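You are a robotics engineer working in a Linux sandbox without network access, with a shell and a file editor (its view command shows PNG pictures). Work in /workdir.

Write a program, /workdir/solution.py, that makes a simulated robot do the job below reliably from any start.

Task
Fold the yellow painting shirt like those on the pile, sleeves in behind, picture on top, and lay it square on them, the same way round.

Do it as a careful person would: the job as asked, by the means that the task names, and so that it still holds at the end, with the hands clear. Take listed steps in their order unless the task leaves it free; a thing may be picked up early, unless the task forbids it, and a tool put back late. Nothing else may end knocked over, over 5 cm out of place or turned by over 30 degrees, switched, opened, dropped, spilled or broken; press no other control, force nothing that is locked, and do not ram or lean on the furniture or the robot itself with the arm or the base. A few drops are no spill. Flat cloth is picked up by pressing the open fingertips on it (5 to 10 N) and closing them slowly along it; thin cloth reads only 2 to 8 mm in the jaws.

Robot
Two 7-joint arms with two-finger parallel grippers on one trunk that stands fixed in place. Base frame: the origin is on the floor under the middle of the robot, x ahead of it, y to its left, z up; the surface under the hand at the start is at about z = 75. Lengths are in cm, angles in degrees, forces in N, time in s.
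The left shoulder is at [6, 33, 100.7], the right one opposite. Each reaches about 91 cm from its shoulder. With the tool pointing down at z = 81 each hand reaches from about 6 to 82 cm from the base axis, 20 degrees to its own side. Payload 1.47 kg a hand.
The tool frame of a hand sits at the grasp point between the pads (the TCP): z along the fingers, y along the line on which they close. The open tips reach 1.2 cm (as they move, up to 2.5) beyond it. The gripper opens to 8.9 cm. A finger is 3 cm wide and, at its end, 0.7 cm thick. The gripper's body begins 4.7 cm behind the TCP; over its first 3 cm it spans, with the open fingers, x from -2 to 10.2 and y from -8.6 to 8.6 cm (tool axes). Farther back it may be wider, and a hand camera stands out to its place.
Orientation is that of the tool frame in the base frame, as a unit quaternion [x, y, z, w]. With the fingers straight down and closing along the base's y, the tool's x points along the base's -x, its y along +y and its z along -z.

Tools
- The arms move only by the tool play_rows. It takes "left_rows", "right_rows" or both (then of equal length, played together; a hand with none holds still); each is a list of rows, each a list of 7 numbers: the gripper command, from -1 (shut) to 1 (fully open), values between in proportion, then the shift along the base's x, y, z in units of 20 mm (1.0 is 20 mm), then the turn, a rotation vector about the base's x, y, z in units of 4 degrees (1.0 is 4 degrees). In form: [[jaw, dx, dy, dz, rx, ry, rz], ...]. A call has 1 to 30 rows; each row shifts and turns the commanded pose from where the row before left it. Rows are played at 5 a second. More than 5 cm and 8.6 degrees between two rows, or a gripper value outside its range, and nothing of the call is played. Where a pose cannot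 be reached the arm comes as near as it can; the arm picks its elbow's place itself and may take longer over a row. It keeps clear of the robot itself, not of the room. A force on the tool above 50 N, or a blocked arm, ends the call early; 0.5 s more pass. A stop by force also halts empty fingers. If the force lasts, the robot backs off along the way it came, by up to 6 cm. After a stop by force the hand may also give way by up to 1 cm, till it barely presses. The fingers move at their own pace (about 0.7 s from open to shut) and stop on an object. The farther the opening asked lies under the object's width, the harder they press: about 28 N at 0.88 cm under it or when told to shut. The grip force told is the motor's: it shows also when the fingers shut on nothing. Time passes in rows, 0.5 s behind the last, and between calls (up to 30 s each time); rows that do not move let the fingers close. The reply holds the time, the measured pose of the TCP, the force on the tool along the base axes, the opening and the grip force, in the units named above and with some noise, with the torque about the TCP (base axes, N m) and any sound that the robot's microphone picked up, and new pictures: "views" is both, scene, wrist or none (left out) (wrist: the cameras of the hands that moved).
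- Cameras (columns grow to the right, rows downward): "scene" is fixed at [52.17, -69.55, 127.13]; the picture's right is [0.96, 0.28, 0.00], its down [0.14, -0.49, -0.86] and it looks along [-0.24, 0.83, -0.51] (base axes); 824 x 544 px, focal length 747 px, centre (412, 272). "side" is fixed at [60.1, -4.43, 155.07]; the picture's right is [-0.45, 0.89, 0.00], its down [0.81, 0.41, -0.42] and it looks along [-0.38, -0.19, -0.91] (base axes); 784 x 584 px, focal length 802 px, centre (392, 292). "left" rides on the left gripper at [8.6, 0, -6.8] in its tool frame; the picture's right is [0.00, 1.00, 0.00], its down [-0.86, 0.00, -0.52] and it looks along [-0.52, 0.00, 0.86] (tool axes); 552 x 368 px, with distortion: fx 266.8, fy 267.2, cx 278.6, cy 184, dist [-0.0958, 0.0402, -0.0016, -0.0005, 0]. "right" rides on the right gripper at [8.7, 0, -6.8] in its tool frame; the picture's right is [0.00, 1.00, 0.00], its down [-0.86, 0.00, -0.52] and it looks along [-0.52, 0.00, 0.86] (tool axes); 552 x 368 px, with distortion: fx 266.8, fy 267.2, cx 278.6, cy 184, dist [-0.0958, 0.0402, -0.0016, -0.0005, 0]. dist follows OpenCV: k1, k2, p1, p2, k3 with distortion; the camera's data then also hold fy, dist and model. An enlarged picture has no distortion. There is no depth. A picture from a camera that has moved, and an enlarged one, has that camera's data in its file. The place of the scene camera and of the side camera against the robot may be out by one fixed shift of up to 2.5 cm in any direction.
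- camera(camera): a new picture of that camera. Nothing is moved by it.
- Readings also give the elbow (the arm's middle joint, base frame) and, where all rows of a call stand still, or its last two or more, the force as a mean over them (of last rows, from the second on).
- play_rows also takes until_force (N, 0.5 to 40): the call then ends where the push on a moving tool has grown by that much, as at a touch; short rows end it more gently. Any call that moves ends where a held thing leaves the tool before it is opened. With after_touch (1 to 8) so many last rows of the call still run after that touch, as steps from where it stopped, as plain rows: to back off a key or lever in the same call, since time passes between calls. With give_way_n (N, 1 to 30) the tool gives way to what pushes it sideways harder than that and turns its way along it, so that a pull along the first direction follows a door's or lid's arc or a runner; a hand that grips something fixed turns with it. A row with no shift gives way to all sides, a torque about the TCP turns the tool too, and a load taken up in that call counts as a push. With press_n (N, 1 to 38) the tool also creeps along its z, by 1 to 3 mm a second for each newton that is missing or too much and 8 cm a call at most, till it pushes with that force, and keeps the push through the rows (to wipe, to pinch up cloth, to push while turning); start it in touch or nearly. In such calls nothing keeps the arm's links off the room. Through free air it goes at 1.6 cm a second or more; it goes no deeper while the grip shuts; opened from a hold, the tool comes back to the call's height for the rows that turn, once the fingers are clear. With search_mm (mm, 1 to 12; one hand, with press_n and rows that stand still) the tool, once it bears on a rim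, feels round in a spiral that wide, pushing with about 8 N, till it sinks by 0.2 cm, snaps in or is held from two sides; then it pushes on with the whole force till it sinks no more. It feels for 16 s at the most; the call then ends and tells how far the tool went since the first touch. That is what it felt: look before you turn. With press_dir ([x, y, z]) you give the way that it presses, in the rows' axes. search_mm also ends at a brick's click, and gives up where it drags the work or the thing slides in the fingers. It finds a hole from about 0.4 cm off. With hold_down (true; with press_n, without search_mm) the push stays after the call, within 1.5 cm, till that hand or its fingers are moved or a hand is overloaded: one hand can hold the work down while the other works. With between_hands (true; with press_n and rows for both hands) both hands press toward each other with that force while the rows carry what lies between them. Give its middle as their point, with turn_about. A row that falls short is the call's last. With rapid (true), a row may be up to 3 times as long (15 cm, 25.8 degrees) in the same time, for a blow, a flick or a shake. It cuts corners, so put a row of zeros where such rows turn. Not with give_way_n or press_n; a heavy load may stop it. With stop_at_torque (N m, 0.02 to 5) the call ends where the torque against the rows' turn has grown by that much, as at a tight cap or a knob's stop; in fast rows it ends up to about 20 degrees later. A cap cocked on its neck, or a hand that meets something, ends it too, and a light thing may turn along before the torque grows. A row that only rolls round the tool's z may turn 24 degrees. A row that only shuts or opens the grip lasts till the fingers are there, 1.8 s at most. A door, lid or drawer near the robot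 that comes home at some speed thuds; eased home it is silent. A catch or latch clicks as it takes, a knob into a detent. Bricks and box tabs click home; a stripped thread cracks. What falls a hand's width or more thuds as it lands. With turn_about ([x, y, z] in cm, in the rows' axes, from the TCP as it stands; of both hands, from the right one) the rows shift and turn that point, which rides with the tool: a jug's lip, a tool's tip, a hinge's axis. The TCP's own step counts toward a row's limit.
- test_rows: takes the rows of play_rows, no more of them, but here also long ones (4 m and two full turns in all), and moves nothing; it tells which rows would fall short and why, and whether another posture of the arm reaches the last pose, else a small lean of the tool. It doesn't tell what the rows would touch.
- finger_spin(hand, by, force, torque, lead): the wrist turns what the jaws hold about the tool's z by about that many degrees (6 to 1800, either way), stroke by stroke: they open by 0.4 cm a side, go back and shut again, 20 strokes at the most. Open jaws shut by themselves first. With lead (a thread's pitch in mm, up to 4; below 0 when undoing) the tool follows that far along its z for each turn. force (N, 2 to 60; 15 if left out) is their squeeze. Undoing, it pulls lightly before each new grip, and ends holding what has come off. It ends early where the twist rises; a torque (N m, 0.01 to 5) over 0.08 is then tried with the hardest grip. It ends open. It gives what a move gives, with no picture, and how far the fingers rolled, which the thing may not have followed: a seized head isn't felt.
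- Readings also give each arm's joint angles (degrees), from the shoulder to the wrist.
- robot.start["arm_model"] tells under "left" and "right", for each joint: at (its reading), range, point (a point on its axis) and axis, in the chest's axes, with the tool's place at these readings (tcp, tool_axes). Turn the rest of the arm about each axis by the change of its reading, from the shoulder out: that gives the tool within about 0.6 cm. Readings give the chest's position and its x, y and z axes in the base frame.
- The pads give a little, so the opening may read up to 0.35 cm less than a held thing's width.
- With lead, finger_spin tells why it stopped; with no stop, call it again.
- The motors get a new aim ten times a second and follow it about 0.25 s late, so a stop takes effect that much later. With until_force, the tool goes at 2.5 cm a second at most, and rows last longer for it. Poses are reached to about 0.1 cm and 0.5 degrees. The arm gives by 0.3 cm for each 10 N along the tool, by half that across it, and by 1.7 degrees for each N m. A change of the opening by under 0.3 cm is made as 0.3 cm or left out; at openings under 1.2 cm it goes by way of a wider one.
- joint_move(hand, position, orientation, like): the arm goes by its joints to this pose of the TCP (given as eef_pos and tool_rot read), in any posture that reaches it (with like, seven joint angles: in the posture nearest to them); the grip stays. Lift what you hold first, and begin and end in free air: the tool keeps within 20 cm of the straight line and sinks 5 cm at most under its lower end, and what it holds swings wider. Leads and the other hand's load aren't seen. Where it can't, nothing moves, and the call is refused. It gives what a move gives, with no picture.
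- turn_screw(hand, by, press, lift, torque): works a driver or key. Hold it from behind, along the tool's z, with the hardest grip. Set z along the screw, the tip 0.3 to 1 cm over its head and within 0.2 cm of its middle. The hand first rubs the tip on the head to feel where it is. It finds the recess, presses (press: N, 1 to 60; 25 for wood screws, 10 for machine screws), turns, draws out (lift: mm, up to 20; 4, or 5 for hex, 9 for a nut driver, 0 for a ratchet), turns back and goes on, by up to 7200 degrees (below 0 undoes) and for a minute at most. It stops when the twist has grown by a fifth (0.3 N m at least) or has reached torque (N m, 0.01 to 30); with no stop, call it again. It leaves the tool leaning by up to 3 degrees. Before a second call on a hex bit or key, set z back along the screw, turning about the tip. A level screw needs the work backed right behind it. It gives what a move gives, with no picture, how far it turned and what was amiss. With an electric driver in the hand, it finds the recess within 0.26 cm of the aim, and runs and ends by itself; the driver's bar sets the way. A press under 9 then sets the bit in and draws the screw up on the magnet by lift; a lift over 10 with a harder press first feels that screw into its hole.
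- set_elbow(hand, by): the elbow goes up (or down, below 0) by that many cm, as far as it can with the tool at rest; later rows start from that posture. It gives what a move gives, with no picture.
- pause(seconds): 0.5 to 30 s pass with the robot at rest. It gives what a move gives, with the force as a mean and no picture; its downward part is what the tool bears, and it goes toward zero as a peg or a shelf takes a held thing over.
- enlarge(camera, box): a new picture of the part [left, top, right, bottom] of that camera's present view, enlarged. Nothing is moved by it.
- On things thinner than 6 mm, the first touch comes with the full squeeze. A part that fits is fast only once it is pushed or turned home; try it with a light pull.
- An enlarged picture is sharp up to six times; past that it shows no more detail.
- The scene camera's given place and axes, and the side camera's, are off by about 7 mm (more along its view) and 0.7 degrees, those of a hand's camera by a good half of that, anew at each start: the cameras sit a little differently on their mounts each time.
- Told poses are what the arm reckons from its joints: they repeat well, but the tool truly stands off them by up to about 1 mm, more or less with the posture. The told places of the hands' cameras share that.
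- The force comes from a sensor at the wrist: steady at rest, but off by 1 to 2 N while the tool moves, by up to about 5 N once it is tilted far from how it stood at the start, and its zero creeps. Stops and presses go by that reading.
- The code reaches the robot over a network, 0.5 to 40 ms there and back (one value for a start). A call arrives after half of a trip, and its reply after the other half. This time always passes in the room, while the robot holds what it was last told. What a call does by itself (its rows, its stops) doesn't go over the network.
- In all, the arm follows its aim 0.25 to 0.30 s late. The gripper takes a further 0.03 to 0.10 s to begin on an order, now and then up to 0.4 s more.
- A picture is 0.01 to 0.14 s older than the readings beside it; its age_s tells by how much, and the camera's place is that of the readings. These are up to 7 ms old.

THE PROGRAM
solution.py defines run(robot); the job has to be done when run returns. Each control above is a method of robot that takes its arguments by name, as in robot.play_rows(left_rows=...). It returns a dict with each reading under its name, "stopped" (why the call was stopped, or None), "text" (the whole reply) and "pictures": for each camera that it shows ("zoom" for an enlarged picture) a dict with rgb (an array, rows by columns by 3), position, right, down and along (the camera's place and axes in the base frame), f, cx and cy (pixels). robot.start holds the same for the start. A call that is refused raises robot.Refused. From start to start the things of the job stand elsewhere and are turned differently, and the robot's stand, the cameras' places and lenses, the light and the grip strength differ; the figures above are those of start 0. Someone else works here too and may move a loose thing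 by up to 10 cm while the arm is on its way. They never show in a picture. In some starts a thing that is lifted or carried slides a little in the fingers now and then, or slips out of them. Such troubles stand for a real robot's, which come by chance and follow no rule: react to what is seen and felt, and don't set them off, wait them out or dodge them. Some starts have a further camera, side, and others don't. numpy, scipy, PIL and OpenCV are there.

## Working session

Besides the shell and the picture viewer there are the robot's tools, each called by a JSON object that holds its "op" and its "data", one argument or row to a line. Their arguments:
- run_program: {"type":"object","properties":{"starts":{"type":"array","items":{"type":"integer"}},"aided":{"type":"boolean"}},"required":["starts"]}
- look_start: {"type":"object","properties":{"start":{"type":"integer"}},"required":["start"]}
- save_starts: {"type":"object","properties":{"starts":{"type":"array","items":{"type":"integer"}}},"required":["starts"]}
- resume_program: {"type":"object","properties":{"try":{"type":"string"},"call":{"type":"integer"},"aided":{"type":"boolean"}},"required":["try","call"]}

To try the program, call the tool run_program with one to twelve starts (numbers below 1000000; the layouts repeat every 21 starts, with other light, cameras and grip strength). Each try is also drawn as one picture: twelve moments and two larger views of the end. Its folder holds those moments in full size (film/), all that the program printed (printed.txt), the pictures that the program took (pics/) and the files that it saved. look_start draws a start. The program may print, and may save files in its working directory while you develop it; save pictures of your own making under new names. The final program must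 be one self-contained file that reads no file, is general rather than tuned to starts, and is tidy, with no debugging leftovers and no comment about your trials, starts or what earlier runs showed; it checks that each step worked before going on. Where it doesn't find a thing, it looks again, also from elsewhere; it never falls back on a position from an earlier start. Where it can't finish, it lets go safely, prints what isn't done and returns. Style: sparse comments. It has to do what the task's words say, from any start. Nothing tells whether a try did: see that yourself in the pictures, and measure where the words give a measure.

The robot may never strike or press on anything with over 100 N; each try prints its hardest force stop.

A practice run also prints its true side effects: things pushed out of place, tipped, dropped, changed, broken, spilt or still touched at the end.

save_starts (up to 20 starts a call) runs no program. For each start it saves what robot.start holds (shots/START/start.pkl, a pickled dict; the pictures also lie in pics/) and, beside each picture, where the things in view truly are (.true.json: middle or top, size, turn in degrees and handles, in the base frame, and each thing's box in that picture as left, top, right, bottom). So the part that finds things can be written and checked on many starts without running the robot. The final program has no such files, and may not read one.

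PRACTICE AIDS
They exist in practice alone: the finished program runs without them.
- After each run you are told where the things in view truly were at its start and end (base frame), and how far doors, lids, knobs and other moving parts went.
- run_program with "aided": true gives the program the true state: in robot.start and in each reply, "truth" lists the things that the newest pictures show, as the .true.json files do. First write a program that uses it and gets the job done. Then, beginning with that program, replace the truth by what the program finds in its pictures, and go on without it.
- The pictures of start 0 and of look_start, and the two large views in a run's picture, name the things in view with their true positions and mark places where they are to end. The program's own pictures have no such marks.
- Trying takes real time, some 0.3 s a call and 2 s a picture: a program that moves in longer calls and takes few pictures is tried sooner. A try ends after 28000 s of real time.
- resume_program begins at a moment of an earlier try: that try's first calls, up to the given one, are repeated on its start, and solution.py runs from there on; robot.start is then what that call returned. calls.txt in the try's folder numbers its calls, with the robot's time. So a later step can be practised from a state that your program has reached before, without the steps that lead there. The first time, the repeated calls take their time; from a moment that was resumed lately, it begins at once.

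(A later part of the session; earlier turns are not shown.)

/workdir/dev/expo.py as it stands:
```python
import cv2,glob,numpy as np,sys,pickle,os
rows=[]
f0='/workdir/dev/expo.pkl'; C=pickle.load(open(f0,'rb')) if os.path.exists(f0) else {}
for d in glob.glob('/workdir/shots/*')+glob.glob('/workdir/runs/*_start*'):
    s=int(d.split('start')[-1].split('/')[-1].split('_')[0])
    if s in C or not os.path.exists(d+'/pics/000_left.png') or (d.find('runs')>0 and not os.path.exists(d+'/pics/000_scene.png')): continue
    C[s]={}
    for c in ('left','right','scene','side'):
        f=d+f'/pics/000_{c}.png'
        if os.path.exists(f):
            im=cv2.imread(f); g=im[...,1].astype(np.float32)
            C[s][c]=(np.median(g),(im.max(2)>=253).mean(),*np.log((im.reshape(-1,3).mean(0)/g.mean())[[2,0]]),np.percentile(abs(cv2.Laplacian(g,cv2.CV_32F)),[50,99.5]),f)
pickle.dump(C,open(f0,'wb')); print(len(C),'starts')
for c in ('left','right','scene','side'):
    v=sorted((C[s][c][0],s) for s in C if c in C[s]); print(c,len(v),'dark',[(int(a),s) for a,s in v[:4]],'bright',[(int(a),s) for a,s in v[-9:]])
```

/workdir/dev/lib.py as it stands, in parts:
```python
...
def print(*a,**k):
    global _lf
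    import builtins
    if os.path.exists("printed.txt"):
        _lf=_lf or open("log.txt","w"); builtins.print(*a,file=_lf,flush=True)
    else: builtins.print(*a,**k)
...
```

```bash
cd /workdir; python3 - <<'E'
import cv2,numpy as np
for s in (127,130):
    for c in ('left','right','scene','side'):
        print(s,c,[np.median(cv2.imread(f'{d}/pics/000_{c}.png')[...,1]) for d in (f'shots/{s}',f'runs/063_start{s}')])
E
```

```text
127 left [np.float64(135.0), np.float64(135.0)]
127 right [np.float64(253.0), np.float64(253.0)]
127 scene [np.float64(160.0), np.float64(160.0)]
127 side [np.float64(165.0), np.float64(165.0)]
130 left [np.float64(144.0), np.float64(144.0)]
130 right [np.float64(255.0), np.float64(255.0)]
130 scene [np.float64(170.0), np.float64(170.0)]
130 side [np.float64(141.0), np.float64(141.0)]
```

{"op": "save_starts", "data": {
  "starts": [5020,5021,5022,5023,5024,5025,5026,5027,5028,5029,5030,5031,5032,5033,5034,5035,5036,5037,5038,5039]
}}

```text
shots/5020: start.pkl, pics/000_scene.true.json, pics/000_right.true.json, pics/000_left.true.json, pics/000_side.true.json
shots/5021: start.pkl, pics/000_scene.true.json, pics/000_right.true.json, pics/000_left.true.json, pics/000_side.true.json
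shots/5022: start.pkl, pics/000_scene.true.json, pics/000_right.true.json, pics/000_left.true.json, pics/000_side.true.json
shots/5023: start.pkl, pics/000_scene.true.json, pics/000_right.true.json, pics/000_left.true.json, pics/000_side.true.json
shots/5024: start.pkl, pics/000_scene.true.json, pics/000_right.true.json, pics/000_left.true.json, pics/000_side.true.json
shots/5025: start.pkl, pics/000_scene.true.json, pics/000_right.true.json, pics/000_left.true.json, pics/000_side.true.json
shots/5026: start.pkl, pics/000_scene.true.json, pics/000_right.true.json, pics/000_left.true.json, pics/000_side.true.json
shots/5027: start.pkl, pics/000_scene.true.json, pics/000_right.true.json, pics/000_left.true.json, pics/000_side.true.json
shots/5028: start.pkl, pics/000_scene.true.json, pics/000_right.true.json, pics/000_left.true.json, pics/000_side.true.json
shots/5029: start.pkl, pics/000_scene.true.json, pics/000_right.true.json, pics/000_left.true.json, pics/000_side.true.json
shots/5030: start.pkl, pics/000_scene.true.json, pics/000_right.true.json, pics/000_left.true.json, pics/000_side.true.json
shots/5031: start.pkl, pics/000_scene.true.json, pics/000_right.true.json, pics/000_left.true.json, pics/000_side.true.json
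shots/5032: start.pkl, pics/000_scene.true.json, pics/000_right.true.json, pics/000_left.true.json, pics/000_side.true.json
shots/5033: start.pkl, pics/000_scene.true.json, pics/000_right.true.json, pics/000_left.true.json, pics/000_side.true.json
shots/5034: start.pkl, pics/000_scene.true.json, pics/000_right.true.json, pics/000_left.true.json, pics/000_side.true.json
shots/5035: start.pkl, pics/000_scene.true.json, pics/000_right.true.json, pics/000_left.true.json, pics/000_side.true.json
shots/5036: start.pkl, pics/000_scene.true.json, pics/000_right.true.json, pics/000_left.true.json, pics/000_side.true.json
shots/5037: start.pkl, pics/000_scene.true.json, pics/000_right.true.json, pics/000_left.true.json, pics/000_side.true.json
shots/5038: start.pkl, pics/000_scene.true.json, pics/000_right.true.json, pics/000_left.true.json, pics/000_side.true.json
shots/5039: start.pkl, pics/000_scene.true.json, pics/000_right.true.json, pics/000_left.true.json, pics/000_side.true.json
```

{"op": "save_starts", "data": {
  "starts": [148,149,150,151,152,153,154,155,156,157,158,159,160,161,162,163,164,165,166,167]
}}

```text
shots/148: start.pkl, pics/000_scene.true.json, pics/000_right.true.json, pics/000_left.true.json, pics/000_side.true.json
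shots/149: start.pkl, pics/000_scene.true.json, pics/000_right.true.json, pics/000_left.true.json, pics/000_side.true.json
shots/150: start.pkl, pics/000_scene.true.json, pics/000_right.true.json, pics/000_left.true.json, pics/000_side.true.json
shots/151: start.pkl, pics/000_scene.true.json, pics/000_right.true.json, pics/000_left.true.json, pics/000_side.true.json
shots/152: start.pkl, pics/000_scene.true.json, pics/000_right.true.json, pics/000_left.true.json, pics/000_side.true.json
shots/153: start.pkl, pics/000_scene.true.json, pics/000_right.true.json, pics/000_left.true.json, pics/000_side.true.json
shots/154: start.pkl, pics/000_scene.true.json, pics/000_right.true.json, pics/000_left.true.json, pics/000_side.true.json
shots/155: start.pkl, pics/000_scene.true.json, pics/000_right.true.json, pics/000_left.true.json, pics/000_side.true.json
shots/156: start.pkl, pics/000_scene.true.json, pics/000_right.true.json, pics/000_left.true.json, pics/000_side.true.json
shots/157: start.pkl, pics/000_scene.true.json, pics/000_right.true.json, pics/000_left.true.json, pics/000_side.true.json
shots/158: start.pkl, pics/000_scene.true.json, pics/000_right.true.json, pics/000_left.true.json, pics/000_side.true.json
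shots/159: start.pkl, pics/000_scene.true.json, pics/000_right.true.json, pics/000_left.true.json, pics/000_side.true.json
shots/160: start.pkl, pics/000_scene.true.json, pics/000_right.true.json, pics/000_left.true.json, pics/000_side.true.json
shots/161: start.pkl, pics/000_scene.true.json, pics/000_right.true.json, pics/000_left.true.json, pics/000_side.true.json
shots/162: start.pkl, pics/000_scene.true.json, pics/000_right.true.json, pics/000_left.true.json, pics/000_side.true.json
shots/163: start.pkl, pics/000_scene.true.json, pics/000_right.true.json, pics/000_left.true.json, pics/000_side.true.json
shots/164: start.pkl, pics/000_scene.true.json, pics/000_right.true.json, pics/000_left.true.json, pics/000_side.true.json
shots/165: start.pkl, pics/000_scene.true.json, pics/000_right.true.json, pics/000_left.true.json, pics/000_side.true.json
shots/166: start.pkl, pics/000_scene.true.json, pics/000_right.true.json, pics/000_left.true.json, pics/000_side.true.json
shots/167: start.pkl, pics/000_scene.true.json, pics/000_right.true.json, pics/000_left.true.json, pics/000_side.true.json
```

{"op": "save_starts", "data": {
  "starts": [168,169,170,171,172,173,174,175,176,177,178,179,180,181,182,183,184,185,186,187]
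}}

```text
shots/168: start.pkl, pics/000_scene.true.json, pics/000_right.true.json, pics/000_left.true.json, pics/000_side.true.json
shots/169: start.pkl, pics/000_scene.true.json, pics/000_right.true.json, pics/000_left.true.json, pics/000_side.true.json
shots/170: start.pkl, pics/000_scene.true.json, pics/000_right.true.json, pics/000_left.true.json, pics/000_side.true.json
shots/171: start.pkl, pics/000_scene.true.json, pics/000_right.true.json, pics/000_left.true.json, pics/000_side.true.json
shots/172: start.pkl, pics/000_scene.true.json, pics/000_right.true.json, pics/000_left.true.json, pics/000_side.true.json
shots/173: start.pkl, pics/000_scene.true.json, pics/000_right.true.json, pics/000_left.true.json, pics/000_side.true.json
shots/174: start.pkl, pics/000_scene.true.json, pics/000_right.true.json, pics/000_left.true.json, pics/000_side.true.json
shots/175: start.pkl, pics/000_scene.true.json, pics/000_right.true.json, pics/000_left.true.json, pics/000_side.true.json
shots/176: start.pkl, pics/000_scene.true.json, pics/000_right.true.json, pics/000_left.true.json, pics/000_side.true.json
shots/177: start.pkl, pics/000_scene.true.json, pics/000_right.true.json, pics/000_left.true.json, pics/000_side.true.json
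shots/178: start.pkl, pics/000_scene.true.json, pics/000_right.true.json, pics/000_left.true.json, pics/000_side.true.json
shots/179: start.pkl, pics/000_scene.true.json, pics/000_right.true.json, pics/000_left.true.json, pics/000_side.true.json
shots/180: start.pkl, pics/000_scene.true.json, pics/000_right.true.json, pics/000_left.true.json, pics/000_side.true.json
shots/181: start.pkl, pics/000_scene.true.json, pics/000_right.true.json, pics/000_left.true.json, pics/000_side.true.json
shots/182: start.pkl, pics/000_scene.true.json, pics/000_right.true.json, pics/000_left.true.json, pics/000_side.true.json
shots/183: start.pkl, pics/000_scene.true.json, pics/000_right.true.json, pics/000_left.true.json, pics/000_side.true.json
shots/184: start.pkl, pics/000_scene.true.json, pics/000_right.true.json, pics/000_left.true.json, pics/000_side.true.json
shots/185: start.pkl, pics/000_scene.true.json, pics/000_right.true.json, pics/000_left.true.json, pics/000_side.true.json
shots/186: start.pkl, pics/000_scene.true.json, pics/000_right.true.json, pics/000_left.true.json, pics/000_side.true.json
shots/187: start.pkl, pics/000_scene.true.json, pics/000_right.true.json, pics/000_left.true.json, pics/000_side.true.json
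```

{"op": "save_starts", "data": {
  "starts": [190,193,211,214,232,235,253,256,274,277,295,298,316,319,337,340,64,67,85,88]
}}

```text
shots/190: start.pkl, pics/000_scene.true.json, pics/000_right.true.json, pics/000_left.true.json, pics/000_side.true.json
shots/193: start.pkl, pics/000_scene.true.json, pics/000_right.true.json, pics/000_left.true.json, pics/000_side.true.json
shots/211: start.pkl, pics/000_scene.true.json, pics/000_right.true.json, pics/000_left.true.json, pics/000_side.true.json
shots/214: start.pkl, pics/000_scene.true.json, pics/000_right.true.json, pics/000_left.true.json, pics/000_side.true.json
shots/232: start.pkl, pics/000_scene.true.json, pics/000_right.true.json, pics/000_left.true.json, pics/000_side.true.json
shots/235: start.pkl, pics/000_scene.true.json, pics/000_right.true.json, pics/000_left.true.json, pics/000_side.true.json
shots/253: start.pkl, pics/000_scene.true.json, pics/000_right.true.json, pics/000_left.true.json, pics/000_side.true.json
shots/256: start.pkl, pics/000_scene.true.json, pics/000_right.true.json, pics/000_left.true.json, pics/000_side.true.json
shots/274: start.pkl, pics/000_scene.true.json, pics/000_right.true.json, pics/000_left.true.json, pics/000_side.true.json
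shots/277: start.pkl, pics/000_scene.true.json, pics/000_right.true.json, pics/000_left.true.json, pics/000_side.true.json
shots/295: start.pkl, pics/000_scene.true.json, pics/000_right.true.json, pics/000_left.true.json, pics/000_side.true.json
shots/298: start.pkl, pics/000_scene.true.json, pics/000_right.true.json, pics/000_left.true.json, pics/000_side.true.json
shots/316: start.pkl, pics/000_scene.true.json, pics/000_right.true.json, pics/000_left.true.json, pics/000_side.true.json
shots/319: start.pkl, pics/000_scene.true.json, pics/000_right.true.json, pics/000_left.true.json, pics/000_side.true.json
shots/337: start.pkl, pics/000_scene.true.json, pics/000_right.true.json, pics/000_left.true.json, pics/000_side.true.json
shots/340: start.pkl, pics/000_scene.true.json, pics/000_right.true.json, pics/000_left.true.json, pics/000_side.true.json
shots/64: start.pkl, pics/000_scene.true.json, pics/000_right.true.json, pics/000_left.true.json, pics/000_side.true.json
shots/67: start.pkl, pics/000_scene.true.json, pics/000_right.true.json, pics/000_left.true.json, pics/000_side.true.json
shots/85: start.pkl, pics/000_scene.true.json, pics/000_right.true.json, pics/000_left.true.json, pics/000_side.true.json
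shots/88: start.pkl, pics/000_scene.true.json, pics/000_right.true.json, pics/000_left.true.json, pics/000_side.true.json
```

```bash
cd /workdir; python3 dev/expo.py
```

```text
193 starts
left 193 dark [(107, 30), (114, 124), (116, 181), (119, 44)] bright [(172, 5013), (175, 21), (175, 174), (177, 190), (179, 25), (180, 101), (180, 113), (180, 121), (203, 167)]
right 193 dark [(114, 42), (115, 182), (125, 114), (129, 9)] bright [(172, 5013), (173, 5000), (174, 153), (176, 45), (178, 5006), (184, 5016), (202, 169), (253, 127), (255, 130)]
scene 193 dark [(110, 64), (110, 5001), (117, 5031), (120, 295)] bright [(182, 5013), (183, 150), (186, 123), (188, 183), (191, 146), (193, 18), (194, 5036), (196, 182), (202, 5016)]
side 193 dark [(102, 0), (102, 131), (105, 51), (105, 116)] bright [(167, 37), (167, 5010), (168, 5000), (169, 100), (170, 146), (171, 35), (171, 150), (178, 3), (183, 104)]
```

```bash
cd /workdir; python3 dev/ends.py 063 all 12 160 122 123 124 128 129 131 132 136 146 147; python3 -c "
import cv2; im=cv2.imread('pics/a.png'); print(im.shape)"
```

```text
(1920, 1920, 3)
```

View /workdir/pics/a.png

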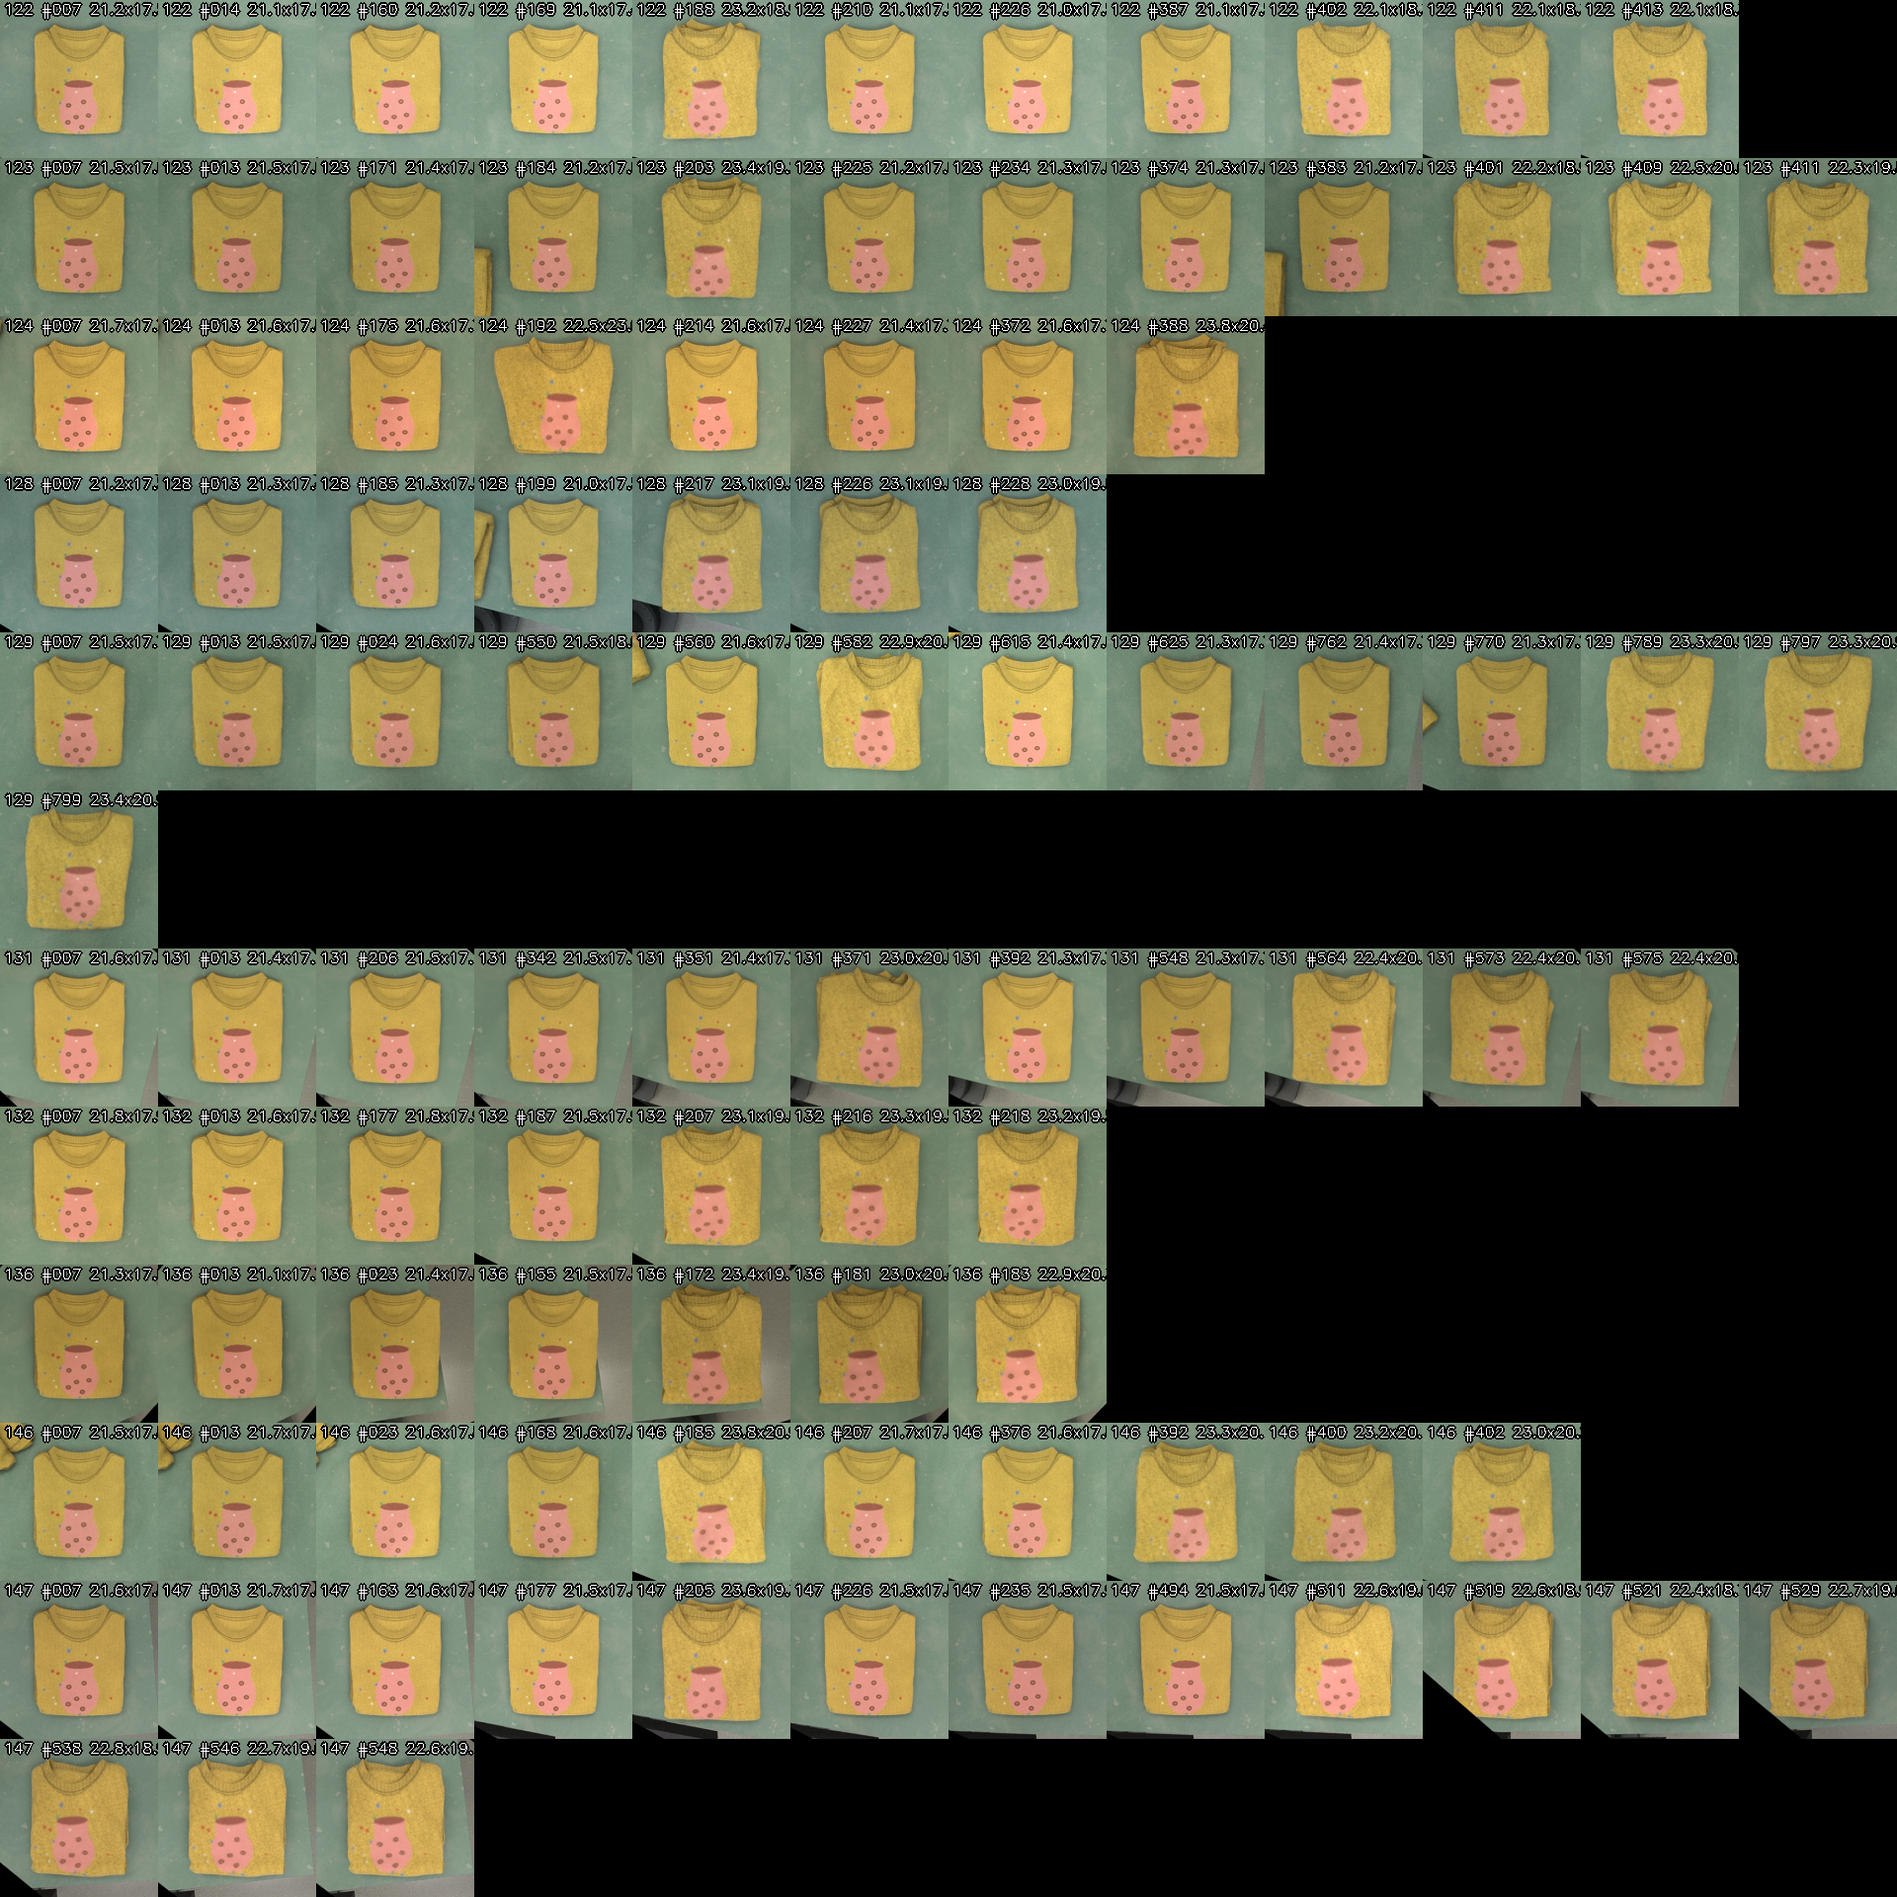

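```bash
cd /workdir; ls; ls dev; wc -l solution.py dev/core.py dev/job.py; cat dev/final.sh dev/build.sh
```

```text
dev
pics
runs
shots
solution.py
start0
build.sh
col.py
core.py
core_old.py
core_v1.py
core_v2.py
core_v3.py
core_v4.py
core_v5.py
core_v6.py
corn.py
data.py
dbg.py
e1.py
e2.py
e3.py
e4.py
e5.py
ends.py
ex.sh
expo.pkl
expo.py
f1.py
f2.py
f3.py
f4.py
f5.py
f6.py
fin.py
final.sh
final_055.py
final_062.py
fj.py
flat.py
flat2.py
folds.py
g1.py
g2.py
g3.py
g4.py
grid.py
hooks.py
job.py
job_v1.py
job_v2.py
job_v3.py
job_v4.py
job_v5.py
job_v6.py
kin.py
lib.py
m8.py
main.py
miss.py
mock.py
mock2.py
neck.py
neck2.py
neck3.py
oldlib.py
pushes.py
ret.py
seq.py
sheet.py
show.py
snaps.py
stacks.py
sum.sh
t1.py
t2.py
t3.py
t4.py
t5.py
t6.py
t7.py
tab.py
tables.json
tl.sh
tru.py
v1.py
w1.py
zoomv.py
  1190 solution.py
   546 dev/core.py
   640 dev/job.py
  2376 total
cd /workdir; (cat dev/core.py dev/job.py; printf '\n\ndef run(robot):\n    Job(robot).run()\n') > solution.py
cd /workdir; cat dev/core.py dev/job.py dev/dbg.py dev/hooks.py dev/${1:-main}.py > solution.py
```

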